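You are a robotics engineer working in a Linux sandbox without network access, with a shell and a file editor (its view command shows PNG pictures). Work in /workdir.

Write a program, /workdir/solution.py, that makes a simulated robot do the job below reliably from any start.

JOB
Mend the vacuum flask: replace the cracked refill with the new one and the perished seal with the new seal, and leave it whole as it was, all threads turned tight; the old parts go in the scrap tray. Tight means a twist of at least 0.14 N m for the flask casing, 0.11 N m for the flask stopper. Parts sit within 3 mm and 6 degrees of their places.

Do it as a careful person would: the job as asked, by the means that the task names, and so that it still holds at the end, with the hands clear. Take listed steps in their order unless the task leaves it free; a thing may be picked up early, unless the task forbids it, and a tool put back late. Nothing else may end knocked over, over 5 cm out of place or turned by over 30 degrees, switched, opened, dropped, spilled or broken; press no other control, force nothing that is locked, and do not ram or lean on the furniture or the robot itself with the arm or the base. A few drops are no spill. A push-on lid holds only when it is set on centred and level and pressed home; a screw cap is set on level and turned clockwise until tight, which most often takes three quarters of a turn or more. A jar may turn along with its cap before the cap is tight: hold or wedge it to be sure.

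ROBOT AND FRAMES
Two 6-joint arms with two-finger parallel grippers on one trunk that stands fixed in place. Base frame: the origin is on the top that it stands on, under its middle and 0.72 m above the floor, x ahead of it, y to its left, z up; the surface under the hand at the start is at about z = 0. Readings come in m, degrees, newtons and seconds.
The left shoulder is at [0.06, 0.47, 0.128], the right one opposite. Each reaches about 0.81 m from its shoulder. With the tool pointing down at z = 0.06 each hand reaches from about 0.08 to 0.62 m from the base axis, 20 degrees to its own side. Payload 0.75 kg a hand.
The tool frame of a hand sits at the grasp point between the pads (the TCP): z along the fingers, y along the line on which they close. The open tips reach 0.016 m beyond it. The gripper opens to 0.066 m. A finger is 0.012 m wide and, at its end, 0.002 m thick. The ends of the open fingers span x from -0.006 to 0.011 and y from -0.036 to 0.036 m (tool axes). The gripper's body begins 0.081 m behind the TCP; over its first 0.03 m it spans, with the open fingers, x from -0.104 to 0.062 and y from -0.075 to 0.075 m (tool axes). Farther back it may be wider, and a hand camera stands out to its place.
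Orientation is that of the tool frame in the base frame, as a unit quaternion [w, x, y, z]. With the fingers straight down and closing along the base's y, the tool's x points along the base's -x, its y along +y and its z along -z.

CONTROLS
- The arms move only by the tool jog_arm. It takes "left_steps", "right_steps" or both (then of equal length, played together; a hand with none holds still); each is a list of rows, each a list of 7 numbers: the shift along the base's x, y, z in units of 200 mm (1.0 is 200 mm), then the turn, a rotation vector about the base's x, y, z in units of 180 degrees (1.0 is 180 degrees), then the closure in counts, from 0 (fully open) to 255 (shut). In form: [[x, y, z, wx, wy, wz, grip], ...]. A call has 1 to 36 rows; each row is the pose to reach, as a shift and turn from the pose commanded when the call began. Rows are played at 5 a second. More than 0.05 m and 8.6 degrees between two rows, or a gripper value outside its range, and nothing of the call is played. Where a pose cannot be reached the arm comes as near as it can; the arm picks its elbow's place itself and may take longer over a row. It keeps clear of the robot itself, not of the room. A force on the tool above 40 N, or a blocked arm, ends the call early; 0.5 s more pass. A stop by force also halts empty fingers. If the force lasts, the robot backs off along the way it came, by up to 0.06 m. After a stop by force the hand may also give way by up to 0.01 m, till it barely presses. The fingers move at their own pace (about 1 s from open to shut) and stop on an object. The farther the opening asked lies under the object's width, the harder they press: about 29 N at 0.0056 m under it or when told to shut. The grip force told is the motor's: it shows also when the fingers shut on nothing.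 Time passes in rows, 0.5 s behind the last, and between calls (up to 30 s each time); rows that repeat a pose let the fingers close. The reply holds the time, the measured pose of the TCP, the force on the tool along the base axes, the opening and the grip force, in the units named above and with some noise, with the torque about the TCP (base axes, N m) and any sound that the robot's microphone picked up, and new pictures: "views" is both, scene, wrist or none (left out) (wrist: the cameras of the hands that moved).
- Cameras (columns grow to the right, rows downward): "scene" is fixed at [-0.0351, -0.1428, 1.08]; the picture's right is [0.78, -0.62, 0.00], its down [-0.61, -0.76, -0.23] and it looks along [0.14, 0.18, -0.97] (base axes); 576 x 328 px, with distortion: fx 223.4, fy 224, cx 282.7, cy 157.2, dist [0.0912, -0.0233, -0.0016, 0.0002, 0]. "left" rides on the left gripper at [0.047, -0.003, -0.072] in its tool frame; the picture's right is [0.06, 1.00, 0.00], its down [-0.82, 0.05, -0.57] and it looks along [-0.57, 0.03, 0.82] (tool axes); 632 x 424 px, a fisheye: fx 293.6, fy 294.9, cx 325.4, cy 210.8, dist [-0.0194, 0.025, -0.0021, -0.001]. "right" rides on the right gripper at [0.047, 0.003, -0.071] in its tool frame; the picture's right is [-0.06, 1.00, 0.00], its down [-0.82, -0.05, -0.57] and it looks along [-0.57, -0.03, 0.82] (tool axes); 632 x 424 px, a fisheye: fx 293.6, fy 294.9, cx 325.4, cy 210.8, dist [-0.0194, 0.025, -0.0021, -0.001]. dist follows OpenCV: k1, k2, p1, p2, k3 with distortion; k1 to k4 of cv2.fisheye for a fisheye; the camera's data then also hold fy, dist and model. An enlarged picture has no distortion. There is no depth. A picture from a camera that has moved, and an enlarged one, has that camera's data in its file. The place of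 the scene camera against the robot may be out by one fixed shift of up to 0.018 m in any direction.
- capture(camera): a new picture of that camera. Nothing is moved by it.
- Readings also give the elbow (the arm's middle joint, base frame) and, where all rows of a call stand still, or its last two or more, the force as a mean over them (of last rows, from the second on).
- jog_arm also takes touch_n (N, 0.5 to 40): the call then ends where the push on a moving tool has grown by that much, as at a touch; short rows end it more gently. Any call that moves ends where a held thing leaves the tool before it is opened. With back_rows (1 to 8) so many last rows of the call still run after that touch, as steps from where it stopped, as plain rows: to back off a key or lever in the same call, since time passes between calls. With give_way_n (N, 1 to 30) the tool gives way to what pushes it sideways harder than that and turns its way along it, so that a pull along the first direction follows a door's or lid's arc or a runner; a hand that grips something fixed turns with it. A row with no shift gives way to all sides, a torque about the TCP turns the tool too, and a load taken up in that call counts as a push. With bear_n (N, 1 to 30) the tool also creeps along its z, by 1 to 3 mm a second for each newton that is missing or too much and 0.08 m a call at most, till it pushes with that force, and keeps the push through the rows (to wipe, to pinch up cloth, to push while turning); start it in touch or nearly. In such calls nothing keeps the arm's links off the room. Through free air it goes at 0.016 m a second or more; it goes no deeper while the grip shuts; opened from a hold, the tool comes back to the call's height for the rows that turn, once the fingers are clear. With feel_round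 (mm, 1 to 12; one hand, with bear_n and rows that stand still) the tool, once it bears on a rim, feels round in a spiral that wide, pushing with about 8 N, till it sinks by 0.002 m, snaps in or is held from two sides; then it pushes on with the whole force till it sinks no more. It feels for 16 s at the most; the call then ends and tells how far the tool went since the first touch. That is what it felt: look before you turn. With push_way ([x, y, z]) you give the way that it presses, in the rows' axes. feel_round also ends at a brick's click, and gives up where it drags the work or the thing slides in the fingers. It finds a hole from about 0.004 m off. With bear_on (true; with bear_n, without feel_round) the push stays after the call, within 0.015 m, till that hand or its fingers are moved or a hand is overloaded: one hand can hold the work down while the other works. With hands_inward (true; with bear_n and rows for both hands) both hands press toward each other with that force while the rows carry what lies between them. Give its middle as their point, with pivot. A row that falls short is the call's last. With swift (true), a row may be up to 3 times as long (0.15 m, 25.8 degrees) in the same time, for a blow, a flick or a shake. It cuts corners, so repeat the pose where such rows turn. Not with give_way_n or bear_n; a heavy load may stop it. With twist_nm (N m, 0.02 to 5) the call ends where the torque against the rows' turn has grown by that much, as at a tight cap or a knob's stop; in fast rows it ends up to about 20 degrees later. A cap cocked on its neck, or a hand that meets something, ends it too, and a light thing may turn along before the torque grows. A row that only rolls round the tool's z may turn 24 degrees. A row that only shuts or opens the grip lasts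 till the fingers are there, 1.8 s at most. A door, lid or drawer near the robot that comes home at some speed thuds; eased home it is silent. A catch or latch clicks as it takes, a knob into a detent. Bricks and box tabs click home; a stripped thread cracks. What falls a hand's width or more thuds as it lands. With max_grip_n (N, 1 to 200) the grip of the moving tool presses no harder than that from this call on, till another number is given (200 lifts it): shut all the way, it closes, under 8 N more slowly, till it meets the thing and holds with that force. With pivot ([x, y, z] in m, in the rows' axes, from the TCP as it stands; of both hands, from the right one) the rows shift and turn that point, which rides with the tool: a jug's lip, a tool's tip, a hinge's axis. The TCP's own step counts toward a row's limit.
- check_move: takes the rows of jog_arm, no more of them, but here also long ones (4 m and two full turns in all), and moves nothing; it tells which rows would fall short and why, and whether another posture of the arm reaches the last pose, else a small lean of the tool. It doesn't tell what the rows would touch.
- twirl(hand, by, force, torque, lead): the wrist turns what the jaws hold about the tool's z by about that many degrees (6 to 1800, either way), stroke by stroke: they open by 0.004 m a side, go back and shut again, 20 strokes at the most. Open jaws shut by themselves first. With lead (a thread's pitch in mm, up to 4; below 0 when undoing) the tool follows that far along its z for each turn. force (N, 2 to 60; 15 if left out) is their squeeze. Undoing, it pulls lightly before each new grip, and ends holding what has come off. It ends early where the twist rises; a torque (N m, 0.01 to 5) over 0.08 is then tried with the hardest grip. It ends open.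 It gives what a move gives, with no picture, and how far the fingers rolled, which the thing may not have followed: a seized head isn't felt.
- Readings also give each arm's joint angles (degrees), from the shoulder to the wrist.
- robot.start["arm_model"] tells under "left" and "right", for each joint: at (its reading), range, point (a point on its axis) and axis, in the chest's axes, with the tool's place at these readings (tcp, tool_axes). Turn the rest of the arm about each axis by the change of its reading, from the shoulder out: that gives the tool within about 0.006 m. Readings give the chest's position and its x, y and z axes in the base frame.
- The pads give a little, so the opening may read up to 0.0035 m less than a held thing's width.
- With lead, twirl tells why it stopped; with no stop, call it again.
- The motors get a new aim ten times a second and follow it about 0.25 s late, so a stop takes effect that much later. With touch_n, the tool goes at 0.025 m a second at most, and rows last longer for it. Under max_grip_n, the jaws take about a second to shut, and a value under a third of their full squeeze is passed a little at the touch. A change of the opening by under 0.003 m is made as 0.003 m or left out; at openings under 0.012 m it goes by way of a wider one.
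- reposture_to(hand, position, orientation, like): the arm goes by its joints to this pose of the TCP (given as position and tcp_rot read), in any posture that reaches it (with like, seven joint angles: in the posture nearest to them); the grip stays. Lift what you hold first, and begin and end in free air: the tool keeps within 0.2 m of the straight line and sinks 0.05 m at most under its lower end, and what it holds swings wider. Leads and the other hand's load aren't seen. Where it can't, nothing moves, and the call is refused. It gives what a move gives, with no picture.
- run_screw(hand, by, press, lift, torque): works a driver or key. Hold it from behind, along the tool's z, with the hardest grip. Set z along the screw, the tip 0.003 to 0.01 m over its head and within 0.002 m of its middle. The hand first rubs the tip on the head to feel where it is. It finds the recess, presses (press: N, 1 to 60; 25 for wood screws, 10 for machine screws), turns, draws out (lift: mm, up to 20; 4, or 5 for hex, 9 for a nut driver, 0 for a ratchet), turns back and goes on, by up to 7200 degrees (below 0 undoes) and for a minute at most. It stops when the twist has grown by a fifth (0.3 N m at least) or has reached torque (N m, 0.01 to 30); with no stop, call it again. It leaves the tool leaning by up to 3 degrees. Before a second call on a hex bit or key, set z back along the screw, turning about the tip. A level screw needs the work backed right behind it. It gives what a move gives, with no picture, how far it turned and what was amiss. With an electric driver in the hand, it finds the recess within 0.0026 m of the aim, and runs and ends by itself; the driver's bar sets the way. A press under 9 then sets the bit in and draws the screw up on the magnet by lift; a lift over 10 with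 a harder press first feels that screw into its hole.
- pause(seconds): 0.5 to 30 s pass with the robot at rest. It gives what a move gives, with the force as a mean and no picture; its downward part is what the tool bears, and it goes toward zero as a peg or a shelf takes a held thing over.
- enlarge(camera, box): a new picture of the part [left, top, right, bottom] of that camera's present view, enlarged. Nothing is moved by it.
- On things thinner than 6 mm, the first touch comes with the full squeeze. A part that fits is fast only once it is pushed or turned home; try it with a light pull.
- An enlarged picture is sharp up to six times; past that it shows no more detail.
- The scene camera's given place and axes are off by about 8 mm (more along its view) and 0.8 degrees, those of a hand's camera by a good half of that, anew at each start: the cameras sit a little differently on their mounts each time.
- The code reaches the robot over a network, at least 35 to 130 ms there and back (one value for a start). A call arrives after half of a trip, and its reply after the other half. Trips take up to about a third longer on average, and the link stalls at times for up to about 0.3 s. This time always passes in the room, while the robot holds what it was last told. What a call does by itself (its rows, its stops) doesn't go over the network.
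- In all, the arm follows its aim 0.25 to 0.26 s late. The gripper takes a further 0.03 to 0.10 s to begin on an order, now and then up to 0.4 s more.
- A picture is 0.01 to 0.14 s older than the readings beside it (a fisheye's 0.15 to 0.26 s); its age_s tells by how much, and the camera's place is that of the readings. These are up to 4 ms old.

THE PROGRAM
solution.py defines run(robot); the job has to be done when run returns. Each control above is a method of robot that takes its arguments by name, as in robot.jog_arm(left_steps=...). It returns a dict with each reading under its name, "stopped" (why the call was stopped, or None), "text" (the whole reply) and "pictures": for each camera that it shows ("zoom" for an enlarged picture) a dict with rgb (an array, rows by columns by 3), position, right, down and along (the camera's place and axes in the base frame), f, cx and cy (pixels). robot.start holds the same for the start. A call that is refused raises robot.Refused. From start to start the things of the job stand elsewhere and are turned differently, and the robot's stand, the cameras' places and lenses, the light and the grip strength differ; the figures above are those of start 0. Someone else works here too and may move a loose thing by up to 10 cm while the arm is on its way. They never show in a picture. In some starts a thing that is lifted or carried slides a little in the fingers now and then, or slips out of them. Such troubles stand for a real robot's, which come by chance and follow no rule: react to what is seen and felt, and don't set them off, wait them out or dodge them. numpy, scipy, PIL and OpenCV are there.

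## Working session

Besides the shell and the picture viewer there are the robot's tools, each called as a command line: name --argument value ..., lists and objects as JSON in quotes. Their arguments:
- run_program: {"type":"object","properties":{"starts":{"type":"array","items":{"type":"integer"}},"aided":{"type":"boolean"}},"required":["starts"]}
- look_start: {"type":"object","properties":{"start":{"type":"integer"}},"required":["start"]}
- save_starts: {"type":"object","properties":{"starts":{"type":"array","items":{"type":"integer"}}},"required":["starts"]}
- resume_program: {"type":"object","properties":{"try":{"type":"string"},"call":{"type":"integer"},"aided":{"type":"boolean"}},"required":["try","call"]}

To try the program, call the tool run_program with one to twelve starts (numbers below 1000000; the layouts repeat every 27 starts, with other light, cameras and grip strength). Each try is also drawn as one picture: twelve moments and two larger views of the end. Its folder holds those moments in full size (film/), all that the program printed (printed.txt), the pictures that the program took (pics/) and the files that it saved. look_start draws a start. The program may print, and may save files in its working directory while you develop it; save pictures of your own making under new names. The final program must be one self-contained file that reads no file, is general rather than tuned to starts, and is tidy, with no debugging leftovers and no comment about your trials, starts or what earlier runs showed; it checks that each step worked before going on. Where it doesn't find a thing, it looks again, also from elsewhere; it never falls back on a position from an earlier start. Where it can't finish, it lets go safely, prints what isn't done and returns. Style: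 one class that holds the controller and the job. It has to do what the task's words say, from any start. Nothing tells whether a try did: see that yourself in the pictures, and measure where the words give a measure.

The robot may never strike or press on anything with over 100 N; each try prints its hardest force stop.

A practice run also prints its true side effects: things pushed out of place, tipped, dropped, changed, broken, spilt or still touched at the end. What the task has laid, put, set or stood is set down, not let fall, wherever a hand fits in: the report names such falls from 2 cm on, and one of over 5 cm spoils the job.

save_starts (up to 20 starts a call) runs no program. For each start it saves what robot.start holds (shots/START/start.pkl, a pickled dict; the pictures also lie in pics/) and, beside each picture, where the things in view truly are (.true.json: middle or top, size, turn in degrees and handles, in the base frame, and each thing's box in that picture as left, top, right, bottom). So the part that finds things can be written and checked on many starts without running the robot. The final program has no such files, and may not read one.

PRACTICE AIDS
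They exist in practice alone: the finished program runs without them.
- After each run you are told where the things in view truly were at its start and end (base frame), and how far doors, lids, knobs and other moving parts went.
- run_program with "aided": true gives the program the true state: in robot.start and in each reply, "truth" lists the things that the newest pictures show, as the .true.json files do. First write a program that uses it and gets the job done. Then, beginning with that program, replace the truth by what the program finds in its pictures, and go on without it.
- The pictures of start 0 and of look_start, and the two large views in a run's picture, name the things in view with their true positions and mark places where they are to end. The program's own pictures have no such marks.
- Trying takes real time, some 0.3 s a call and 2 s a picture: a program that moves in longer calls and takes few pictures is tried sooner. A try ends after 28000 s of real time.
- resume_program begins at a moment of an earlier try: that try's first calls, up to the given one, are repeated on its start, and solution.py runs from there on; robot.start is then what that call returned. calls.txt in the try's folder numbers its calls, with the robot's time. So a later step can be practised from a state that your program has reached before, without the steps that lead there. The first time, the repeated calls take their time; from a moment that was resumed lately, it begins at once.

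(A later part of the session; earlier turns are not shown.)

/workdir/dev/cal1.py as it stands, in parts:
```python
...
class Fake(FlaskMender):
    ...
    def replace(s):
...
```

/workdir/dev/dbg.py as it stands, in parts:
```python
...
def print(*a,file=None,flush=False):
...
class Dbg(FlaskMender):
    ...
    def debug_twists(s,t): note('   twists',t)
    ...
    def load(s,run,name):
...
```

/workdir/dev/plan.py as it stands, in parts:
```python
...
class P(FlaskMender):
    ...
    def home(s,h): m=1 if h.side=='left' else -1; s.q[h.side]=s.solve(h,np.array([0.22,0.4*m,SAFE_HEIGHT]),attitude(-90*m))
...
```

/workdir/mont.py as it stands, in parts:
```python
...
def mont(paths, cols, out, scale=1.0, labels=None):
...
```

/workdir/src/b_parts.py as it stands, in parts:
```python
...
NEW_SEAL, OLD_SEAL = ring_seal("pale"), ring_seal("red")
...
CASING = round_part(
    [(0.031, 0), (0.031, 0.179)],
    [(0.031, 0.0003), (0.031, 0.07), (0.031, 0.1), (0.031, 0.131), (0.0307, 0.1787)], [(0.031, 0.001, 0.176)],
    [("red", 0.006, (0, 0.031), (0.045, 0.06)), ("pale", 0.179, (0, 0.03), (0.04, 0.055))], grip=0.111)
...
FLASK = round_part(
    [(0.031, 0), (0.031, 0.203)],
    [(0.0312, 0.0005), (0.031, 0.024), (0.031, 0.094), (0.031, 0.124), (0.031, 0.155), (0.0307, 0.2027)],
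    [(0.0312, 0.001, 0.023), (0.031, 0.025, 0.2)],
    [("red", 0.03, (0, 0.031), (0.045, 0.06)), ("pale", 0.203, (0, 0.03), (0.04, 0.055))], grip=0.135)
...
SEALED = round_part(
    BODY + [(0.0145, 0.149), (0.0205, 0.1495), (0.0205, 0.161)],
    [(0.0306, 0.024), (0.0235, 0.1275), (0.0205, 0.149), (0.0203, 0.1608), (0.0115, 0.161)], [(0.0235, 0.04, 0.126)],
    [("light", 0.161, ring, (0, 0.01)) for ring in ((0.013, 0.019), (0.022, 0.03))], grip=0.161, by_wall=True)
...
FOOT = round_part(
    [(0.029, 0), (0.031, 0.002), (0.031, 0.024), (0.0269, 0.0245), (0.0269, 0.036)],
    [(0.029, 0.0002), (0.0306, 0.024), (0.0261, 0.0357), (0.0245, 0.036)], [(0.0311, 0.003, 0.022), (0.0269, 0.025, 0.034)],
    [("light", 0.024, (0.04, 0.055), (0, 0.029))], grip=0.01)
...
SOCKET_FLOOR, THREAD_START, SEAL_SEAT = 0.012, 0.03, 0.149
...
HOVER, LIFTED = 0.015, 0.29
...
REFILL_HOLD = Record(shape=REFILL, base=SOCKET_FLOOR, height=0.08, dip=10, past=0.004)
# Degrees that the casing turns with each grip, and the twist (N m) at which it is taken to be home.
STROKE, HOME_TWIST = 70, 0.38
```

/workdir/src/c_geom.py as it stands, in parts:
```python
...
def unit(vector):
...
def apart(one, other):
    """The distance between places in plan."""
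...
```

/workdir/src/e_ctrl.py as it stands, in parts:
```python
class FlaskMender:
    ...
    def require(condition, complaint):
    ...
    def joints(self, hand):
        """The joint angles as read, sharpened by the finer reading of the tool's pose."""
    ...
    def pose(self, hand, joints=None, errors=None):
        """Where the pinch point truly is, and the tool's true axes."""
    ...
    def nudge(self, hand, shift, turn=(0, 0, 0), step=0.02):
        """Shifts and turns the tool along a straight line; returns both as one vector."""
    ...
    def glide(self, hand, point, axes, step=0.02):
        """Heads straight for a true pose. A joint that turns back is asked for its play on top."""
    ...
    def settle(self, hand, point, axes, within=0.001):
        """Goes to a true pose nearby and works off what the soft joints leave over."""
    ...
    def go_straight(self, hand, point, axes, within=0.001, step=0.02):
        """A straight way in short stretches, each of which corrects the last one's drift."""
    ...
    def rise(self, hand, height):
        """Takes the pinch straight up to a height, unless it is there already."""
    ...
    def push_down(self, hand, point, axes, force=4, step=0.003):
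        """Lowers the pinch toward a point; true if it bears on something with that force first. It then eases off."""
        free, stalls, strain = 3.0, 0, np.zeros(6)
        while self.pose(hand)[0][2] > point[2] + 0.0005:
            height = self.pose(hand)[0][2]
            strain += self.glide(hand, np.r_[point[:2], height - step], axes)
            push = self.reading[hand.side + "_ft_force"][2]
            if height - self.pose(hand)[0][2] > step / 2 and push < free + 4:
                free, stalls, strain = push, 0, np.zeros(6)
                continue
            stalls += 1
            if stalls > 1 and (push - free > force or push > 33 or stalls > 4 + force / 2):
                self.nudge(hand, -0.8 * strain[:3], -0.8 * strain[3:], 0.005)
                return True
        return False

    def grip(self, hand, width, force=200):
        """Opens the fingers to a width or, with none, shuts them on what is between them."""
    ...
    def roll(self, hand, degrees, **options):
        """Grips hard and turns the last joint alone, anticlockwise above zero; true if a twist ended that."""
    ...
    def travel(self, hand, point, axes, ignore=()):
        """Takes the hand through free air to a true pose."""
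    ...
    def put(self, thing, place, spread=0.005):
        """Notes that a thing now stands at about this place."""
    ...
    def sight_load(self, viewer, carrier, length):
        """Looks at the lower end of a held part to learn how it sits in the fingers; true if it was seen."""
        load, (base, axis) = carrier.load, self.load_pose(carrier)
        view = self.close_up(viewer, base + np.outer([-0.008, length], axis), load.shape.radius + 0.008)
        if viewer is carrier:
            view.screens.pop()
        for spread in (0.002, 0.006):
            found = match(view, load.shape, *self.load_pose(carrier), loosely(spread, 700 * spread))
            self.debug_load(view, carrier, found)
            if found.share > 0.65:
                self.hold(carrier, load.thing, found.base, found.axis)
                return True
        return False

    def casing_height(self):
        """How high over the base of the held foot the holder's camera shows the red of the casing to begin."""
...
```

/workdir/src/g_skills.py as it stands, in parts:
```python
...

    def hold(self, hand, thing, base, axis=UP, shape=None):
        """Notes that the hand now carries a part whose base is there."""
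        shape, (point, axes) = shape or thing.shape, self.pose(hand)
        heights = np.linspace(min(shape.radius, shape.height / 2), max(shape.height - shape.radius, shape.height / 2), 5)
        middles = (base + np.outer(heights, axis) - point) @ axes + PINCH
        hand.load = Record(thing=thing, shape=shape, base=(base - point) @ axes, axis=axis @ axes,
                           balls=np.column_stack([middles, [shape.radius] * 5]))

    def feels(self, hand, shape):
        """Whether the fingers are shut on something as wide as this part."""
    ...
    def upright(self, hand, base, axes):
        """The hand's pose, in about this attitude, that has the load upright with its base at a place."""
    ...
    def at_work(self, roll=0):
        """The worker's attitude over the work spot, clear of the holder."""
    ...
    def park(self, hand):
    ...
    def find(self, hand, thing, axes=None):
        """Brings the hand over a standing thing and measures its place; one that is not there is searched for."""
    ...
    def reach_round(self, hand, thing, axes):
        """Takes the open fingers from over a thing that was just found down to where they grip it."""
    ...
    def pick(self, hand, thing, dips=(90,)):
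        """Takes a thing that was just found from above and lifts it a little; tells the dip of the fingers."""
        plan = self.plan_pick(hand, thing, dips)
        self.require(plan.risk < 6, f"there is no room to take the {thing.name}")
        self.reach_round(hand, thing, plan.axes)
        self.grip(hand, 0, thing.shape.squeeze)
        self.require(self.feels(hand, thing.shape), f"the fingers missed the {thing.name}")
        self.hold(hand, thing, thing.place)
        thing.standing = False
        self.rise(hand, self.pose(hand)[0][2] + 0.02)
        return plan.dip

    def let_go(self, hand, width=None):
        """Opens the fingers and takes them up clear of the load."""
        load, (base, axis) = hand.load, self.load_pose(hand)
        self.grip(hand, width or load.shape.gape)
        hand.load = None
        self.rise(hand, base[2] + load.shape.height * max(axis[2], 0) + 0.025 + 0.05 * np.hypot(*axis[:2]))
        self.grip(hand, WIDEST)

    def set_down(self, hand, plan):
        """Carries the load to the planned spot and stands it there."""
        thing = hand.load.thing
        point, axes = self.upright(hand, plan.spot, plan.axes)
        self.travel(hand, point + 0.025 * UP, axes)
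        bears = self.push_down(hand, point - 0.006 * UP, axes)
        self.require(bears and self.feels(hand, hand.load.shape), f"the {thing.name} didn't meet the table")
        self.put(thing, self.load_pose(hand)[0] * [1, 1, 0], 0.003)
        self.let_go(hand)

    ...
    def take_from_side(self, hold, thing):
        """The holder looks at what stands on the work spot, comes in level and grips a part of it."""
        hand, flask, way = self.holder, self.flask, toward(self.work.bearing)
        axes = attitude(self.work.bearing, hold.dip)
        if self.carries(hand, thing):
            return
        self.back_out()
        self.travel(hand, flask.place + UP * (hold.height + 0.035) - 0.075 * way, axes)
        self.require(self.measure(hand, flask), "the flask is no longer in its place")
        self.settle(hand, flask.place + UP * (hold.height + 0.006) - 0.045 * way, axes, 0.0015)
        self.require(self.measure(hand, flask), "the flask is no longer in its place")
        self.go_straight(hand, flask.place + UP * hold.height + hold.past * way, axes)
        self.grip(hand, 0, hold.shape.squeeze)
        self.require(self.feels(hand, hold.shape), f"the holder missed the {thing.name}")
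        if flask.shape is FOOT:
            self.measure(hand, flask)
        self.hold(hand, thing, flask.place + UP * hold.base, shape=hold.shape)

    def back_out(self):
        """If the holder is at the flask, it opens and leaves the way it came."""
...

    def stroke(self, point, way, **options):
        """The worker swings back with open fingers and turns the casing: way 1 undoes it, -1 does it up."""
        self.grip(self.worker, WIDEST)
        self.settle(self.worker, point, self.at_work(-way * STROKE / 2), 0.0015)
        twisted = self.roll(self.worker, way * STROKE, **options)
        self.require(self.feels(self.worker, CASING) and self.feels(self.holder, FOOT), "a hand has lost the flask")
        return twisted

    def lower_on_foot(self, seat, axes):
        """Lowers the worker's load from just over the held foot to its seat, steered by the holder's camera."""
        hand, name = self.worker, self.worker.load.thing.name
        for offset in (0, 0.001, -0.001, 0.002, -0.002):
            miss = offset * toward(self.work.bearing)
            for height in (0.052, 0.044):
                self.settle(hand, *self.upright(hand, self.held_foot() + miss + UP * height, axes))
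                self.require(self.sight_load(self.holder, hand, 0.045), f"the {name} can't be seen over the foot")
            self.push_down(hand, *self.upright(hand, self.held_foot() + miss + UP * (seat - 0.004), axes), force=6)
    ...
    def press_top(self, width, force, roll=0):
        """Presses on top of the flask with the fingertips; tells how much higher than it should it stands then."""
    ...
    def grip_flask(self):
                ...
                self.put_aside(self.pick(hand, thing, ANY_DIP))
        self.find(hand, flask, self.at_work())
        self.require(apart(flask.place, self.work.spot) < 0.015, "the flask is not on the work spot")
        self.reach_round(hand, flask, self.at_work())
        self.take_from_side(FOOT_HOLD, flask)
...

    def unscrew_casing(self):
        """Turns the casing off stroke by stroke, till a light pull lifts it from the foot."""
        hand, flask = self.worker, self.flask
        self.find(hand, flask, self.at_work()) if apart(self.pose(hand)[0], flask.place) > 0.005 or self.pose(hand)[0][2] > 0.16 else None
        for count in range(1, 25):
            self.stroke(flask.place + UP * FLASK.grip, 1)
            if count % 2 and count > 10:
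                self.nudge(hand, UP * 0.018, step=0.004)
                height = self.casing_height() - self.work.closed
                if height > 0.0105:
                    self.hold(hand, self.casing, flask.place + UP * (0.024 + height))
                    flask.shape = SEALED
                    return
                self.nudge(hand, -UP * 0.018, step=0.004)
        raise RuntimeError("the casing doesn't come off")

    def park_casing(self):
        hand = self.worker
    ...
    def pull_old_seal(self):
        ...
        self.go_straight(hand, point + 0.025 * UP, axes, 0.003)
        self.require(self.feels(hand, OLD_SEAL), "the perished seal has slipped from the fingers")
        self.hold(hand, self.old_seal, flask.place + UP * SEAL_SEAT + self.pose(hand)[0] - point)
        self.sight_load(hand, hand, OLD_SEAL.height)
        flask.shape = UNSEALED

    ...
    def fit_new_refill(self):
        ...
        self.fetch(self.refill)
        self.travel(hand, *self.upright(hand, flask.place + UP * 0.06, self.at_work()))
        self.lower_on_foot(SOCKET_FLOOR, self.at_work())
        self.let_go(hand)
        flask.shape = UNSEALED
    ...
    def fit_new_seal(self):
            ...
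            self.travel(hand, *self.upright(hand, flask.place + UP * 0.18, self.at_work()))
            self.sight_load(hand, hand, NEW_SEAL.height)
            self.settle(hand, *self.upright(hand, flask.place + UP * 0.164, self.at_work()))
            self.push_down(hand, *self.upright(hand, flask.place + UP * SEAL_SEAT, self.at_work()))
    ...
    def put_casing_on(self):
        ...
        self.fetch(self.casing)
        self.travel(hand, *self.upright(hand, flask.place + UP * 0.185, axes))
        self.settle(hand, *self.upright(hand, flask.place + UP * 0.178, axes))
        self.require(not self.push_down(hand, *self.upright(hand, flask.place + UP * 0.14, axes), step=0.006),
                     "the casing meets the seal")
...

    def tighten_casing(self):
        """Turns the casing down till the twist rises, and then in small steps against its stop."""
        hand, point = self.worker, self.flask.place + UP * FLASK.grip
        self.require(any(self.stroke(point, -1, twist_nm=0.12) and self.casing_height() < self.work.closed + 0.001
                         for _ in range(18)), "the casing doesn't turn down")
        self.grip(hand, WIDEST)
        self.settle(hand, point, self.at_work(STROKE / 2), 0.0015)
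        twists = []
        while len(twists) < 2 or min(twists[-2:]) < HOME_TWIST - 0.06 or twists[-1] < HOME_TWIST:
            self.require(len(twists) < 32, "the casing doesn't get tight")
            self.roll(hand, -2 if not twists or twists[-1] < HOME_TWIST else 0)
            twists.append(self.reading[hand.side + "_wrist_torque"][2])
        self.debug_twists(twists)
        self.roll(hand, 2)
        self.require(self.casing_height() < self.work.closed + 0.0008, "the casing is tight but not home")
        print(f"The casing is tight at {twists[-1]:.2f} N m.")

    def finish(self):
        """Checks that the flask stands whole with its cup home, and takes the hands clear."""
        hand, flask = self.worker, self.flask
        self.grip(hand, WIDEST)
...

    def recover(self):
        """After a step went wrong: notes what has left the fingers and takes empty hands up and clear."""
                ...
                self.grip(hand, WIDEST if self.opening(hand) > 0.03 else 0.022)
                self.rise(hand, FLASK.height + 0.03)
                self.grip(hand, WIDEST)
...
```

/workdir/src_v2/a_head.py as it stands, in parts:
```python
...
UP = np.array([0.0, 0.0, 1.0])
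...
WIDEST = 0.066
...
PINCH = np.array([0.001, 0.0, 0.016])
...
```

```bash
cd /workdir; python3 - <<'P'
from mont import mont
import glob
fs=sorted(glob.glob('runs/042_start*/snap*.jpg'))+['shots/27/pics/000_scene.png' if glob.glob('shots/27/pics/000_scene.png') else glob.glob('shots/27/**/*scene*.png',recursive=True)[0], glob.glob('shots/4/**/*scene*.png',recursive=True)[0]]
print(fs)
mont(fs,3,'v/m.png',0.8,[f[-22:] for f in fs])
P
grep -A8 "saved park_casing" runs/042_start4/more.txt | cut -c1-150; grep "CASING" runs/042_start4/more.txt | head; grep -B3 "saved park_casing" runs/042_start4/more.txt | cut -c1-150
```

```text
['runs/042_start27/snap242.jpg', 'runs/042_start27/snap298.jpg', 'runs/042_start4/snap261.jpg', 'runs/042_start4/snap319.jpg', 'shots/27/pics/000_scene.png', 'shots/4/pics/000_scene.png']
== saved park_casing at call 209 t=314.6
   T flask foot [0.228, -0.157, 0.018] yaw -171.0 tilt 0 [0.0, 0.036]
   T new refill [0.051, -0.205, 0.073] yaw 9.0 tilt 0 [0.0, 0.145]
   T new seal [0.023, -0.279, 0.006] yaw -79.0 tilt 0 [0.0, 0.012]
   T flask casing [0.328, -0.08, 0.079] yaw 127.0 tilt 0 [0.0, 0.158]
   T flask cup [0.328, -0.08, 0.155] yaw 127.0 tilt 0 [0.131, 0.179]
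   T cracked refill [0.227, -0.158, 0.085] yaw -171.0 tilt 0 [0.012, 0.157]
   [212] fit r SEALED 0.89 off [-3.5 -0.9  0.1] tilt [-0.2  0.1]
      [212] surprise 36
   [602] fit r CASING 0.94 off [-6.6 18.  -1.2] tilt [-0.3  0.1]
   [602] fit r CASING 0.94 off [-6.6 18.  -1.2] tilt [-0.3  0.1]
   [606] fit r CASING 0.96 off [0.1 0.  0.2] tilt [-0.1  0. ]
   [642] load l sees CASING 0.88 off [-0.9  3.8 -0.1] tilt [ 0.2 -1. ] was [ 0.3 -0.1]
   [648] load l sees CASING 0.96 off [-0.  -0.1  0.3] tilt [-0.2  0.3] was [-0.2  0.3]
   T cracked refill [0.226, -0.158, 0.085] yaw -171.0 tilt 0 [0.012, 0.157]
[203] pushed True off [ 0.4 -0.7  2.8] r p=[325.9 -91.9 107.4] z=[0.1 2. ] F=[-1.2, 0.1, 0.5] T=[0.07, -0.2, 0.02] o=0.0603 gf=33.3
   ~~ [208] flask cup moved [0.333, -0.091, 0.157] [0.327, -0.078, 0.155] tilt 1
== saved park_casing at call 209 t=314.6
```

View /workdir/v/m.png

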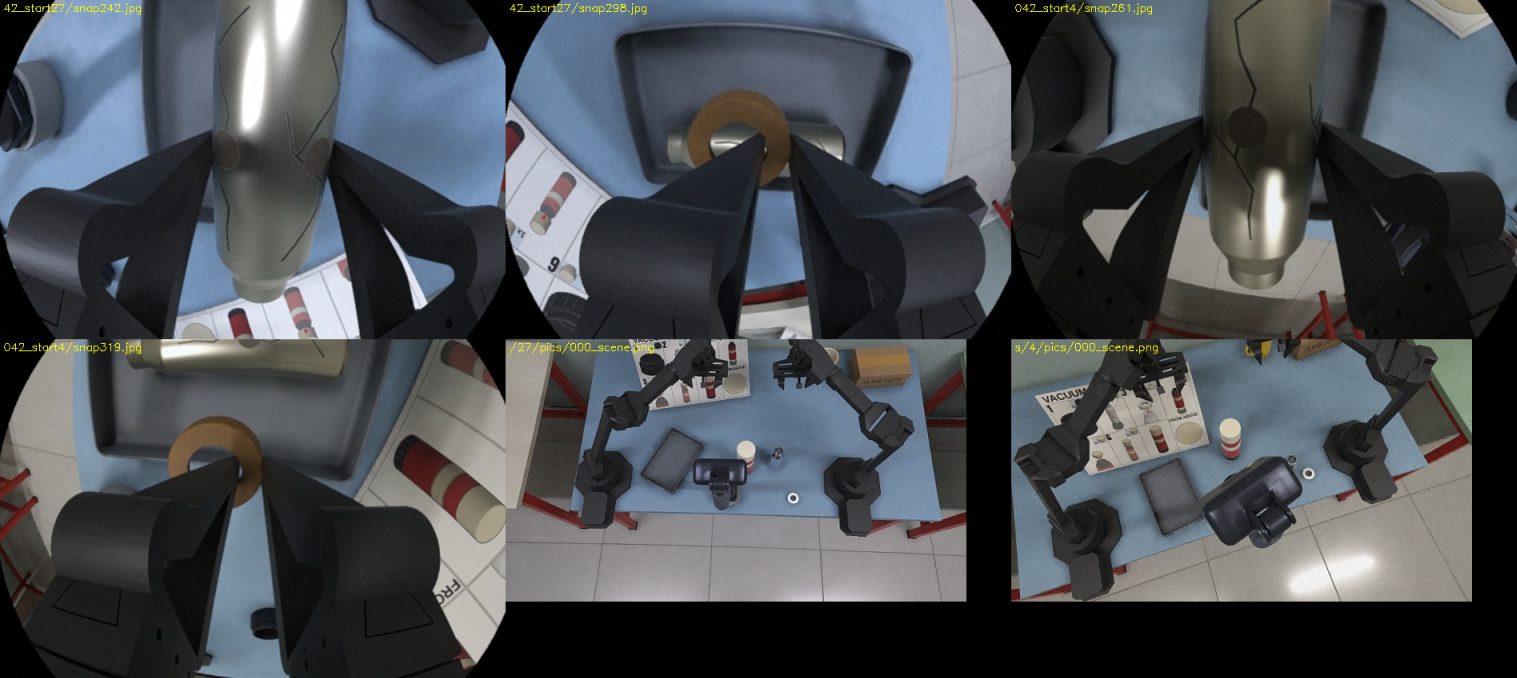

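```bash
cd /workdir; python3 dev/lg.py 042_start4 183 209 | cut -c1-150; python3 - <<'P'
import pickle,numpy as np
L=pickle.load(open('/workdir/runs/042_start4/log.pkl','rb'))['log']
for n,c,kw,r in L:
    if 194<=n<=210:
        t={x['name']:x for x in r.get('truth') or []}
        print(n,c,r.get('right_joint angles'),[(k,t[k]['centre'],t[k]['tilt']) for k in ('flask casing','flask cup') if k in t])
P
```

```text
183 3 [ 0.1  0.  17.9] 2.3 255 r p[ 226.8 -151.1  178.9] o0.0603 g32.9 F[1.6, 1.5, -4.7] T[0.09, 0.01, 0.03]  
184 3 [-1.8 -0.  19.3] 0.3 255 r p[ 224.1 -151.2  197.4] o0.0603 g32.6 F[0.8, 0.3, -3.5] T[0.1, 0.0, 0.01]  
185 3 [ 2.8 -0.3 18.4] 0.3 255 r p[ 226.2 -150.6  216.1] o0.0603 g33.3 F[0.2, 0.4, -3.9] T[0.09, -0.05, -0.02]  
186 3 [-0.1  0.9 14.3] 0.8 255 r p[ 226.9 -151.   236.1] o0.0603 g33.3 F[-0.6, -2.1, -3.7] T[0.09, -0.11, -0.02]  
187 3 [-1.3  1.6 13.9] 0.6 255 r p[ 225.8 -149.3  251.8] o0.0603 g32.7 F[-1.5, -4.0, -3.0] T[0.09, -0.07, -0.01]  
188 3 [ 1.9 -1.  16.8] 0.7 255 r p[ 227.1 -150.3  269.4] o0.0603 g33.0 F[-2.6, -3.7, -5.5] T[0.09, -0.04, 0.05]  
189 3 [-0.8  1.2 16.7] 0.6 255 r p[ 226.4 -147.8  286. ] o0.0603 g32.3 F[-1.5, -3.5, -4.9] T[0.08, -0.07, -0.01]  
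190 3 [ 2.  -1.8 17.8] 0.6 255 r p[ 227.4 -148.1  302.8] o0.0603 g32.5 F[-1.6, -3.5, -3.9] T[0.11, 0.0, 0.01]  
191 24 [ 106.7   60.5 -154.3] 128.9 255 r p[334.8 -89.7 152.9] o0.0603 g33.3 F[-0.9, -0.2, 0.7] T[-0.12, -0.01, 0.0]  
192 1 [1.  0.5 3.2] 2.4 255 r p[335.  -87.7 145.3] o0.0603 g33.2 F[3.3, 4.3, 0.1] T[-0.11, 0.03, 0.02]  
193 1 [-1.5  0.5 -3. ] 0.5 255 r p[334.8 -87.8 142.4] o0.0603 g32.7 F[2.9, 4.2, -0.3] T[-0.1, 0.02, -0.02]  
194 1 [-1.1  0.4 -3. ] 0.5 255 r p[334.  -87.8 135.4] o0.0603 g32.6 F[5.0, 7.5, -1.4] T[-0.13, 0.02, 0.02]  
195 1 [ 0.7 -0.3 -3. ] 0.5 255 r p[335.1 -87.8 135.3] o0.0603 g32.8 F[3.4, 5.3, 0.2] T[-0.08, 0.13, 0.0]  
196 1 [-1.2  0.2 -3. ] 0.3 255 r p[333.3 -87.8 131.1] o0.0603 g33.0 F[3.9, 6.1, -0.6] T[-0.07, 0.08, 0.0]  
197 1 [ 1.5 -0.5 -9.3] 0.9 255 r p[333.3 -87.8 126.1] o0.0603 g32.5 F[1.7, 2.9, -0.9] T[-0.06, 0.05, 0.02]  
198 1 [ 0.9  1.  -2. ] 0.8 255 r p[334.9 -89.  126.2] o0.0603 g32.3 F[-1.7, -2.5, -2.3] T[0.1, -0.02, 0.01]  
199 1 [-1.9  2.1 -3. ] 0.7 255 r p[333.4 -86.8 124.4] o0.0603 g32.8 F[-2.4, -4.9, -2.7] T[0.04, -0.12, 0.04]  
200 1 [ 1.1 -3.2 -4.7] 0.3 255 r p[334.9 -87.1 122.2] o0.0603 g32.8 F[0.8, 0.3, 0.5] T[-0.11, 0.01, -0.04]  
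201 1 [-1.3 -0.4 -3.1] 0.5 255 r p[334.4 -88.1 120.4] o0.0603 g33.5 F[0.5, 0.8, 4.5] T[-0.21, 0.02, 0.02]  
202 1 [-1.1  0.8 -3. ] 0.2 255 r p[334.7 -87.9 120.3] o0.0603 g32.7 F[0.8, 1.0, 9.2] T[-0.42, 0.05, 0.0]  
203 2 [ 1.9 -0.4  4.9] 0.5 255 r p[334.3 -88.3 120.3] o0.0603 g33.3 F[-1.2, 0.1, 0.5] T[0.07, -0.2, 0.02]  
204 2 [0. 0. 0.] 0.0 0 r p[333.2 -88.6 120.4] o0.066 g0.1 F[-0.6, -0.2, -0.2] T[-0.07, -0.05, 0.05]  
205 3 [ 0.4  0.4 27.5] 0.6 0 r p[333.9 -88.5 135.2] o0.066 g0.0 F[-0.2, 0.7, -3.1] T[0.05, -0.02, 0.0]  
206 4 [-0.4  0.  31.9] 0.8 0 r p[333.6 -88.3 166.1] o0.066 g0.1 F[0.6, 1.4, -1.5] T[0.05, -0.09, 0.01]  
207 3 [-0.4  0.2 24.3] 0.8 0 r p[334.7 -88.  190.7] o0.066 g0.1 F[-0.1, 0.0, -2.7] T[0.12, -0.04, 0.02]  
208 3 [-1.1 -0.2 23. ] 0.1 0 r p[334.1 -86.8 219.2] o0.066 g0.0 F[-0.6, -0.3, -2.3] T[0.07, -0.05, 0.03]  
209 2 [0. 0. 0.] 0.0 0 r p[334.  -86.7 219.5] o0.066 g0.2 F[-0.2, -1.2, -2.8] T[0.11, -0.01, -0.02]  
194 jog_arm [54.6, 21.5, 0.0, 78.1, -0.5, 77.8, 28.7] [('flask casing', [0.334, -0.092, 0.095], 2), ('flask cup', [0.334, -0.095, 0.171], 2)]
195 jog_arm [54.6, 21.5, 0.0, 78.2, -0.7, 77.5, 28.5] [('flask casing', [0.335, -0.092, 0.095], 2), ('flask cup', [0.335, -0.095, 0.171], 2)]
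196 jog_arm [54.8, 21.5, 0.0, 79.0, -0.8, 76.7, 28.8] [('flask casing', [0.333, -0.092, 0.091], 2), ('flask cup', [0.334, -0.095, 0.166], 2)]
197 jog_arm [54.6, 21.5, 0.0, 80.0, -0.4, 75.5, 28.8] [('flask casing', [0.333, -0.092, 0.086], 3), ('flask cup', [0.334, -0.096, 0.161], 3)]
198 jog_arm [54.6, 21.5, 0.0, 80.0, -0.9, 75.5, 29.0] [('flask casing', [0.335, -0.093, 0.086], 2), ('flask cup', [0.335, -0.096, 0.161], 2)]
199 jog_arm [54.8, 21.8, 0.0, 79.8, -0.7, 75.6, 29.0] [('flask casing', [0.333, -0.091, 0.084], 2), ('flask cup', [0.333, -0.094, 0.16], 2)]
200 jog_arm [54.6, 21.9, 0.0, 80.2, -0.7, 74.8, 28.5] [('flask casing', [0.335, -0.091, 0.082], 3), ('flask cup', [0.335, -0.095, 0.157], 3)]
201 jog_arm [54.6, 21.9, 0.0, 80.5, -0.6, 74.8, 28.5] [('flask casing', [0.334, -0.092, 0.08], 2), ('flask cup', [0.334, -0.096, 0.156], 2)]
202 jog_arm [54.6, 21.8, 0.0, 80.6, -0.7, 74.6, 28.5] [('flask casing', [0.334, -0.092, 0.08], 2), ('flask cup', [0.335, -0.095, 0.156], 2)]
203 jog_arm [54.6, 21.8, 0.0, 80.6, -0.7, 74.7, 28.4] [('flask casing', [0.334, -0.093, 0.08], 2), ('flask cup', [0.335, -0.096, 0.156], 2)]
204 jog_arm [54.6, 21.8, 0.0, 80.6, -0.4, 75.0, 28.3] [('flask casing', [0.332, -0.091, 0.079], 1), ('flask cup', [0.333, -0.092, 0.155], 1)]
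205 jog_arm [54.6, 21.8, 0.0, 77.7, -0.6, 78.5, 28.7] [('flask casing', [0.333, -0.091, 0.079], 1), ('flask cup', [0.333, -0.092, 0.155], 1)]
206 jog_arm [54.4, 20.8, 0.0, 73.4, 0.0, 83.5, 27.8] [('flask casing', [0.333, -0.091, 0.079], 1), ('flask cup', [0.333, -0.092, 0.155], 1)]
207 jog_arm [54.4, 20.7, 0.0, 68.7, -0.3, 88.1, 28.6] [('flask casing', [0.331, -0.085, 0.081], 5), ('flask cup', [0.333, -0.091, 0.157], 5)]
208 jog_arm [54.7, 20.7, 0.0, 63.4, -0.6, 92.8, 28.8] [('flask casing', [0.328, -0.079, 0.079], 1), ('flask cup', [0.327, -0.078, 0.155], 1)]
209 jog_arm [54.7, 20.7, 0.0, 63.3, -0.6, 92.8, 28.8] [('flask casing', [0.328, -0.08, 0.079], 0), ('flask cup', [0.328, -0.08, 0.155], 0)]
210 jog_arm [63.7, -1.6, 0.0, 95.3, -0.1, 86.3, -56.6] [('flask casing', [0.328, -0.08, 0.079], 0), ('flask cup', [0.328, -0.08, 0.155], 0)]
```

```bash
cd /workdir; cp -r src src_v3; python3 - <<'P'
import re
def sub(f,a,b,n=1):
    s=open(f).read(); assert s.count(a)>=1,(f,a); open(f,'w').write(s.replace(a,b) if n==0 else s.replace(a,b,n))
e,g='src/e_ctrl.py','src/g_skills.py'
sub(e,"""            strain += self.glide(hand, np.r_[point[:2], height - step], axes)
""","""            if stalls < 2:
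                strain += self.glide(hand, np.r_[point[:2], height - step], axes)
            else:
                strain += self.nudge(hand, -0.0025 * UP)
""")
sub(e,"push > 33 or stalls > 4 + force / 2","push > 32 or stalls > 5 + force / 1.5")
sub(e,"""                self.hold(carrier, load.thing, found.base, found.axis)
""","""                self.hold(carrier, load.thing, found.base, found.axis, square=viewer is carrier)
""")
sub(g,'''    def hold(self, hand, thing, base, axis=UP, shape=None):
        """Notes that the hand now carries a part whose base is there."""
        shape, (point, axes) = shape or thing.shape, self.pose(hand)
        heights = np.linspace(min(shape.radius, shape.height / 2), max(shape.height - shape.radius, shape.height / 2), 5)
        middles = (base + np.outer(heights, axis) - point) @ axes + PINCH
        hand.load = Record(thing=thing, shape=shape, base=(base - point) @ axes, axis=axis @ axes,
                           balls=np.column_stack([middles, [shape.radius] * 5]))
''','''    def hold(self, hand, thing, base, axis=UP, shape=None, square=False):
        """Notes that the hand carries a part whose base is there; the pads square up one that hangs between them."""
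        shape, (point, axes) = shape or thing.shape, self.pose(hand)
        base, axis = (base - point) @ axes, axis @ axes
        if square and not shape.aside.any():
            base, axis = base * [1, 0, 1], unit(axis * [1, 0, 1])
        end = min(shape.radius, shape.height / 2)
        middles = base + np.outer(np.linspace(end, shape.height - end, 5), axis) + PINCH
        hand.load = Record(thing=thing, shape=shape, base=base, axis=axis,
                           balls=np.column_stack([middles, [shape.radius] * 5]))

    def check_load(self, hand):
        """Makes sure that the load is still there, and sees whether it has slid in the fingers."""
        self.require(self.feels(hand, hand.load.shape), f"the {hand.load.thing.name} has slipped from the fingers")
        self.sight_load(hand, hand, hand.load.shape.grip)
''')
sub(g,"self.hold(hand, thing, thing.place)\n","self.hold(hand, thing, thing.place, square=True)\n")
sub(g,'''    def let_go(self, hand, width=None):''','''    def withdraw(self, hand, height):
        """Takes open fingers up to a height; from round a wide part they first step aside, so as not to brush it."""
        point, axes = self.pose(hand)
        if any(thing.standing and thing.shape.stand_back and apart(point, thing.place) < 0.012
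               and point[2] < thing.shape.height for thing in self.things):
            self.go_straight(hand, point + 0.024 * np.cross(UP, axes[:, 1]) + 0.008 * UP, axes, 0.004, 0.03)
        self.rise(hand, height)

    def let_go(self, hand, width=None):''')
sub(g,"self.rise(hand, base[2] + load.shape.height * max","self.withdraw(hand, base[2] + load.shape.height * max")
sub(g,'''        self.travel(hand, point + 0.025 * UP, axes)
        bears = self.push_down(hand, point - 0.006 * UP, axes)
''','''        self.travel(hand, point + 0.025 * UP, axes)
        self.check_load(hand)
        bears = self.push_down(hand, *self.upright(hand, plan.spot - 0.006 * UP, plan.axes))
''')
a=open(g).read()
i,j=a.index("    def stroke(self"),a.index("    def lower_on_foot")
a=a[:i]+'''    def swing_back(self, way):
        """With the worker's fingers open round the casing, the holder rights the foot and the worker swings back."""
        hand, flask = self.worker, self.flask
        self.grip(hand, WIDEST)
        if apart(self.pose(hand)[0], flask.place) > 0.008 or self.pose(hand)[0][2] > FLASK.grip + 0.025:
            self.find(hand, flask, self.at_work())
            self.reach_round(hand, flask, self.at_work())
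        if np.linalg.norm(self.pose(self.holder, self.work.rest)[0] - self.pose(self.holder)[0]) > 0.002:
            self.glide(self.holder, *self.pose(self.holder, self.work.rest))
        self.settle(hand, flask.place + UP * FLASK.grip, self.at_work(-way * STROKE / 2), 0.0015)

    def stroke(self, way, **options):
        """One turn of the worker's wrist on the casing: way 1 undoes it, -1 does it up; true if a twist ended it."""
        self.swing_back(way)
        twisted = self.roll(self.worker, way * STROKE, **options)
        self.require(self.feels(self.worker, CASING) and self.feels(self.holder, FOOT), "a hand has lost the flask")
        return twisted

    def nip_up(self):
        """Turns the casing on in small steps; true once it stands against its stop."""
        hand, twists = self.worker, [0.0]
        self.swing_back(-1)
        while len(twists) < 32 and (len(twists) < 10 or max(twists[-3:]) > TIGHT):
            self.roll(hand, -2 if twists[-1] < HOME_TWIST else 0)
            twists.append(self.reading[hand.side + "_wrist_torque"][2])
            if np.mean(twists[-2:]) > HOME_TWIST - 0.02 or sum(twist > 1.6 * TIGHT for twist in twists) > 14:
                self.debug_twists(twists)
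                self.roll(hand, 2)
                print(f"The casing is tight at {twists[-1]:.2f} N m.")
                return True
        self.debug_twists(twists)
        return False

'''+a[j:]
i,j=a.index("    def unscrew_casing"),a.index("    def park_casing")
a=a[:i]+'''    def unscrew_casing(self):
        """Turns the casing off stroke by stroke, till a light pull lifts it from the foot."""
        hand, flask = self.worker, self.flask
        for count in range(1, 25):
            self.stroke(1)
            if count % 2 and count > 10:
                self.nudge(hand, UP * 0.018, step=0.004)
                height = self.casing_height() - self.work.closed
                if height > 0.0105:
                    self.hold(hand, self.casing, flask.place + UP * (0.024 + height), square=True)
                    flask.shape = SEALED
                    self.put(flask, flask.place, 0.003)
                    return
                self.nudge(hand, -UP * 0.018, step=0.004)
        raise RuntimeError("the casing doesn't come off")

'''+a[j:]
i,j=a.index("    def tighten_casing"),a.index("    def recover")
a=a[:i]+'''    def tighten_casing(self):
        """Turns the casing down till the twist rises, and then in small steps against its stop."""
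        self.require(any(self.stroke(-1, twist_nm=0.2) and self.nip_up() for _ in range(20)), "the casing doesn't get tight")
        self.require(self.casing_height() < self.work.closed + 0.0018, "the casing is tight but not home")

    def finish(self):
        """Checks that the flask stands whole with its cup home, and takes the hands clear."""
        hand, flask = self.worker, self.flask
        self.grip(hand, WIDEST)
        self.withdraw(hand, FLASK.height + HOVER)
        self.put(flask, flask.place, 0.003)
        self.find(hand, flask, self.at_work())
        self.require(self.press_top(0.03, 12) < 0.002, "the cup stands proud")
        self.back_out()
        self.put(flask, flask.place, 0.003)
        self.find(hand, flask, self.at_work())
        for hand in (self.worker, self.holder):
            self.park(hand)

'''+a[j:]
open(g,'w').write(a)
sub(g,"""        self.hold(hand, thing, flask.place + UP * hold.base, shape=hold.shape)
""","""        self.hold(hand, thing, flask.place + UP * hold.base, shape=hold.shape)
        self.work.rest = self.joints(hand)
""")
sub(g,"""            self.sight_load(hand, hand, NEW_SEAL.height)
""","""            self.check_load(hand)
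""")
sub(g,"""        self.require(self.feels(hand, OLD_SEAL), "the perished seal has slipped from the fingers")
        self.hold(hand, self.old_seal, flask.place + UP * SEAL_SEAT + self.pose(hand)[0] - point)
        self.sight_load(hand, hand, OLD_SEAL.height)
""","""        self.hold(hand, self.old_seal, flask.place + UP * SEAL_SEAT + self.pose(hand)[0] - point)
        self.check_load(hand)
""")
sub(g,"""        self.find(hand, flask, self.at_work())
        self.require(any(abs(self.press_top(0.029, 27, roll)) < 0.0013 for roll in (0, 30, -30)), "the new seal doesn't go home")
""","""        self.require(any(self.press_top(0.029, force, roll) < 0.0013 for force, roll in ((17, 0), (27, 30), (27, -30))),
                     "the new seal doesn't go home")
        self.put(flask, flask.place, 0.002)
        self.find(hand, flask, self.at_work())
""")
sub(g,"""        self.travel(hand, *self.upright(hand, flask.place + UP * 0.185, axes))
""","""        self.travel(hand, *self.upright(hand, flask.place + UP * 0.185, axes))
        self.check_load(hand)
""")
sub(g,"""        self.travel(hand, *self.upright(hand, flask.place + UP * 0.06, self.at_work()))
""","""        self.travel(hand, *self.upright(hand, flask.place + UP * 0.06, self.at_work()))
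        self.check_load(hand)
""")
sub(g,"self.rise(hand, FLASK.height + 0.03)","self.withdraw(hand, FLASK.height + 0.03)")
sub('src/b_parts.py',"""# Degrees that the casing turns with each grip, and the twist (N m) at which it is taken to be home.
STROKE, HOME_TWIST = 70, 0.38""","""# Degrees that the casing turns with each grip; the twists (N m) at which it is tight, and surely home.
STROKE, TIGHT, HOME_TWIST = 70, 0.14, 0.38""")
P
dev/m.sh dev/full.py
```

```text
(no output)
```

run_program --starts '[2,3,5,7,8,10]' --aided true

```text
start 2: the program ran to its end; ended at 577 s after 404 calls; force stops 0; side effects: vac foot is still touched; picture: runs/043_start2/film.png
truly, at the start (base frame, m): flask foot middle [0.086, 0.119, 0.018], turned 61.0 degrees; new refill middle [-0.003, 0.104, 0.073], turned 82.0 degrees; new seal middle [0.122, 0.237, 0.006], turned 69.0 degrees; flask casing middle [0.086, 0.119, 0.103], turned 61.0 degrees; flask cup middle [0.086, 0.119, 0.179], turned 61.0 degrees; scrap tray top [0.054, -0.236, 0.004], turned 77.0 degrees
truly, at the end (base frame, m): flask foot middle [0.169, 0.049, 0.026], turned 112.0 degrees; new refill middle [-0.003, 0.104, 0.073], turned 82.0 degrees; new seal middle [0.122, 0.237, 0.006], turned 69.0 degrees; flask casing middle [0.172, 0.077, 0.113], turned -139.0 degrees; flask cup middle [0.174, 0.099, 0.185], turned -121.0 degrees; scrap tray top [0.054, -0.236, 0.004], turned 77.0 degrees; scrap tray middle [0.054, -0.236, 0.015], turned 77.0 degrees
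unscrew_casing: a hand has lost the flask
unscrew_casing: a hand has lost the flask
unscrew_casing: a hand has lost the flask
Looking for the flask.
unscrew_casing: stopped in row 12 (left hand): the held thing left the tool; the commanded pose is now the measured one
Not done: unscrew_casing, park_casing, pull_old_seal, scrap_old_refill, scrap_old_seal, fit_new_refill, fit_new_seal, put_casing_on, tighten_casing, finish

start 3: the program ran to its end; ended at 660 s after 502 calls; force stops 0; side effects: vac foot is still touched; vac seal is still touched; picture: runs/043_start3/film.png
truly, at the start (base frame, m): flask foot middle [0.034, -0.152, 0.018], turned -109.0 degrees; new refill middle [-0.021, -0.317, 0.073], turned 58.0 degrees; new seal middle [0.13, -0.303, 0.006], turned 87.0 degrees; flask casing middle [0.034, -0.152, 0.103], turned -109.0 degrees; flask cup middle [0.034, -0.152, 0.179], turned -109.0 degrees; scrap tray top [0.072, 0.179, 0.004], turned -82.0 degrees; leaflet middle [0.381, 0.264, 0.133], turned -79.0 degrees; mug middle [0.55, -0.37, 0.048], turned 110.0 degrees; carton of flask cups middle [0.54, -0.6, 0.045], turned -85.0 degrees
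truly, at the end (base frame, m): flask foot middle [0.194, -0.164, 0.029], turned -137.0 degrees; new refill middle [0.193, -0.164, 0.096], turned 43.0 degrees; new seal middle [0.193, -0.164, 0.169], turned 95.0 degrees; flask casing middle [0.312, -0.162, 0.079], turned 153.0 degrees; flask cup middle [0.312, -0.162, 0.155], turned 153.0 degrees; cracked refill middle [0.074, 0.208, 0.028], turned -78.0 degrees; perished seal middle [0.088, 0.147, 0.01], turned 47.0 degrees; scrap tray top [0.072, 0.179, 0.004], turned -82.0 degrees; scrap tray middle [0.072, 0.179, 0.015], turned -82.0 degrees; mug middle [0.55, -0.37, 0.048], turned 110.0 degrees
grip_flask: it found no way there; nothing moved
fit_new_seal: the new seal doesn't go onto the neck
fit_new_seal: the new seal doesn't go onto the neck
fit_new_seal: the new seal doesn't go onto the neck
fit_new_seal: the new seal doesn't go onto the neck

start 5: the program ran to its end; ended at 930 s after 713 calls; force stops 0; side effects: none; picture: runs/043_start5/film.png
truly, at the start (base frame, m): flask foot middle [0.074, -0.225, 0.018], turned -75.0 degrees; new refill middle [0.187, -0.148, 0.073], turned 171.0 degrees; new seal middle [0.048, -0.095, 0.006], turned 92.0 degrees; flask casing middle [0.074, -0.225, 0.103], turned -75.0 degrees; flask cup middle [0.074, -0.225, 0.179], turned -75.0 degrees; scrap tray top [0.072, 0.266, 0.004], turned -84.0 degrees; leaflet middle [0.331, 0.335, 0.133], turned -91.0 degrees; carton of flask cups middle [0.54, -0.5, 0.045], turned -85.0 degrees; mug middle [0.55, -0.27, 0.048], turned 110.0 degrees; scrap tray middle [0.072, 0.266, 0.015], turned -84.0 degrees
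truly, at the end (base frame, m): flask foot middle [0.293, -0.097, 0.018], turned -104.0 degrees; new refill middle [0.293, -0.097, 0.085], turned -154.0 degrees; flask casing middle [0.293, -0.097, 0.103], turned -24.0 degrees; flask cup middle [0.293, -0.097, 0.179], turned -24.0 degrees; cracked refill middle [0.08, 0.286, 0.028], turned 99.0 degrees; perished seal middle [0.085, 0.231, 0.01], turned 43.0 degrees; scrap tray top [0.073, 0.265, 0.004], turned -84.0 degrees; leaflet middle [0.331, 0.335, 0.133], turned -91.0 degrees; scrap tray middle [0.073, 0.265, 0.015], turned -84.0 degrees
The casing is tight at 0.47 N m.
finish: row 1 steps farther than a row can; nothing moved
The flask is mended.

start 7: the program ran to its end; ended at 895 s after 677 calls; force stops 0; side effects: none; picture: runs/043_start7/film.png
truly, at the start (base frame, m): flask foot middle [0.181, 0.065, 0.018], turned 70.0 degrees; new refill middle [0.197, 0.186, 0.073], turned 18.0 degrees; new seal middle [0.175, 0.351, 0.006], turned -57.0 degrees; flask casing middle [0.181, 0.065, 0.103], turned 70.0 degrees; flask cup middle [0.181, 0.065, 0.179], turned 70.0 degrees; scrap tray top [0.099, -0.17, 0.004], turned 96.0 degrees
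truly, at the end (base frame, m): flask foot middle [0.266, 0.081, 0.018], turned 80.0 degrees; new refill middle [0.265, 0.081, 0.085], turned -8.0 degrees; new seal middle [0.265, 0.081, 0.155], turned -111.0 degrees; flask casing middle [0.266, 0.081, 0.103], turned 107.0 degrees; flask cup middle [0.266, 0.081, 0.179], turned 107.0 degrees; cracked refill middle [0.096, -0.15, 0.028], turned 94.0 degrees; perished seal middle [0.1, -0.214, 0.01], turned 85.0 degrees; scrap tray top [0.099, -0.171, 0.004], turned 96.0 degrees; scrap tray middle [0.099, -0.171, 0.015], turned 96.0 degrees
The casing is tight at 0.50 N m.
The flask is mended.

start 8: the program ran to its end; ended at 963 s after 705 calls; force stops 0; side effects: none; picture: runs/043_start8/film.png
truly, at the start (base frame, m): flask foot middle [0.24, 0.039, 0.018], turned 51.0 degrees; new refill middle [0.152, 0.331, 0.073], turned -174.0 degrees; new seal middle [0.088, 0.202, 0.006], turned -25.0 degrees; flask casing middle [0.24, 0.039, 0.103], turned 51.0 degrees; flask cup middle [0.24, 0.039, 0.179], turned 51.0 degrees; scrap tray top [0.126, -0.156, 0.004], turned 88.0 degrees; scrap tray middle [0.126, -0.156, 0.015], turned 88.0 degrees
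truly, at the end (base frame, m): flask foot middle [0.185, 0.131, 0.018], turned 48.0 degrees; new refill middle [0.184, 0.131, 0.085], turned 178.0 degrees; new seal middle [0.184, 0.131, 0.155], turned 103.0 degrees; flask casing middle [0.185, 0.131, 0.103], turned 137.0 degrees; flask cup middle [0.185, 0.131, 0.179], turned 137.0 degrees; cracked refill middle [0.122, -0.184, 0.028], turned 91.0 degrees; perished seal middle [0.126, -0.142, 0.01], turned 73.0 degrees; scrap tray top [0.126, -0.156, 0.004], turned 88.0 degrees; scrap tray middle [0.126, -0.156, 0.015], turned 88.0 degrees
The casing is tight at 0.39 N m.
The flask is mended.

start 10: the program ran to its end; ended at 890 s after 654 calls; force stops 0; side effects: none; picture: runs/043_start10/film.png
truly, at the start (base frame, m): flask foot middle [0.103, -0.04, 0.018], turned -86.0 degrees; new refill middle [0.2, -0.203, 0.073], turned -79.0 degrees; new seal middle [0.11, -0.149, 0.006], turned -33.0 degrees; flask casing middle [0.103, -0.04, 0.103], turned -86.0 degrees; flask cup middle [0.103, -0.04, 0.179], turned -86.0 degrees; scrap tray top [0.082, 0.187, 0.004], turned 0.0 degrees; leaflet middle [0.512, 0.258, 0.133], turned -86.0 degrees; scrap tray middle [0.082, 0.187, 0.015], turned 0.0 degrees; mug middle [0.55, -0.17, 0.048], turned 110.0 degrees
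truly, at the end (base frame, m): flask foot middle [0.273, -0.09, 0.018], turned -111.0 degrees; new refill middle [0.273, -0.091, 0.085], turned -20.0 degrees; flask casing middle [0.273, -0.09, 0.103], turned -85.0 degrees; flask cup middle [0.273, -0.09, 0.179], turned -85.0 degrees; cracked refill middle [0.072, 0.187, 0.028], turned -177.0 degrees; perished seal middle [0.123, 0.191, 0.01], turned 172.0 degrees; scrap tray top [0.082, 0.185, 0.004], turned -1.0 degrees; scrap tray middle [0.082, 0.185, 0.015], turned -1.0 degrees; leaflet middle [0.512, 0.258, 0.133], turned -86.0 degrees; carton of flask cups middle [0.54, -0.4, 0.045], turned -85.0 degrees
The casing is tight at 0.37 N m.
The flask is mended.
```

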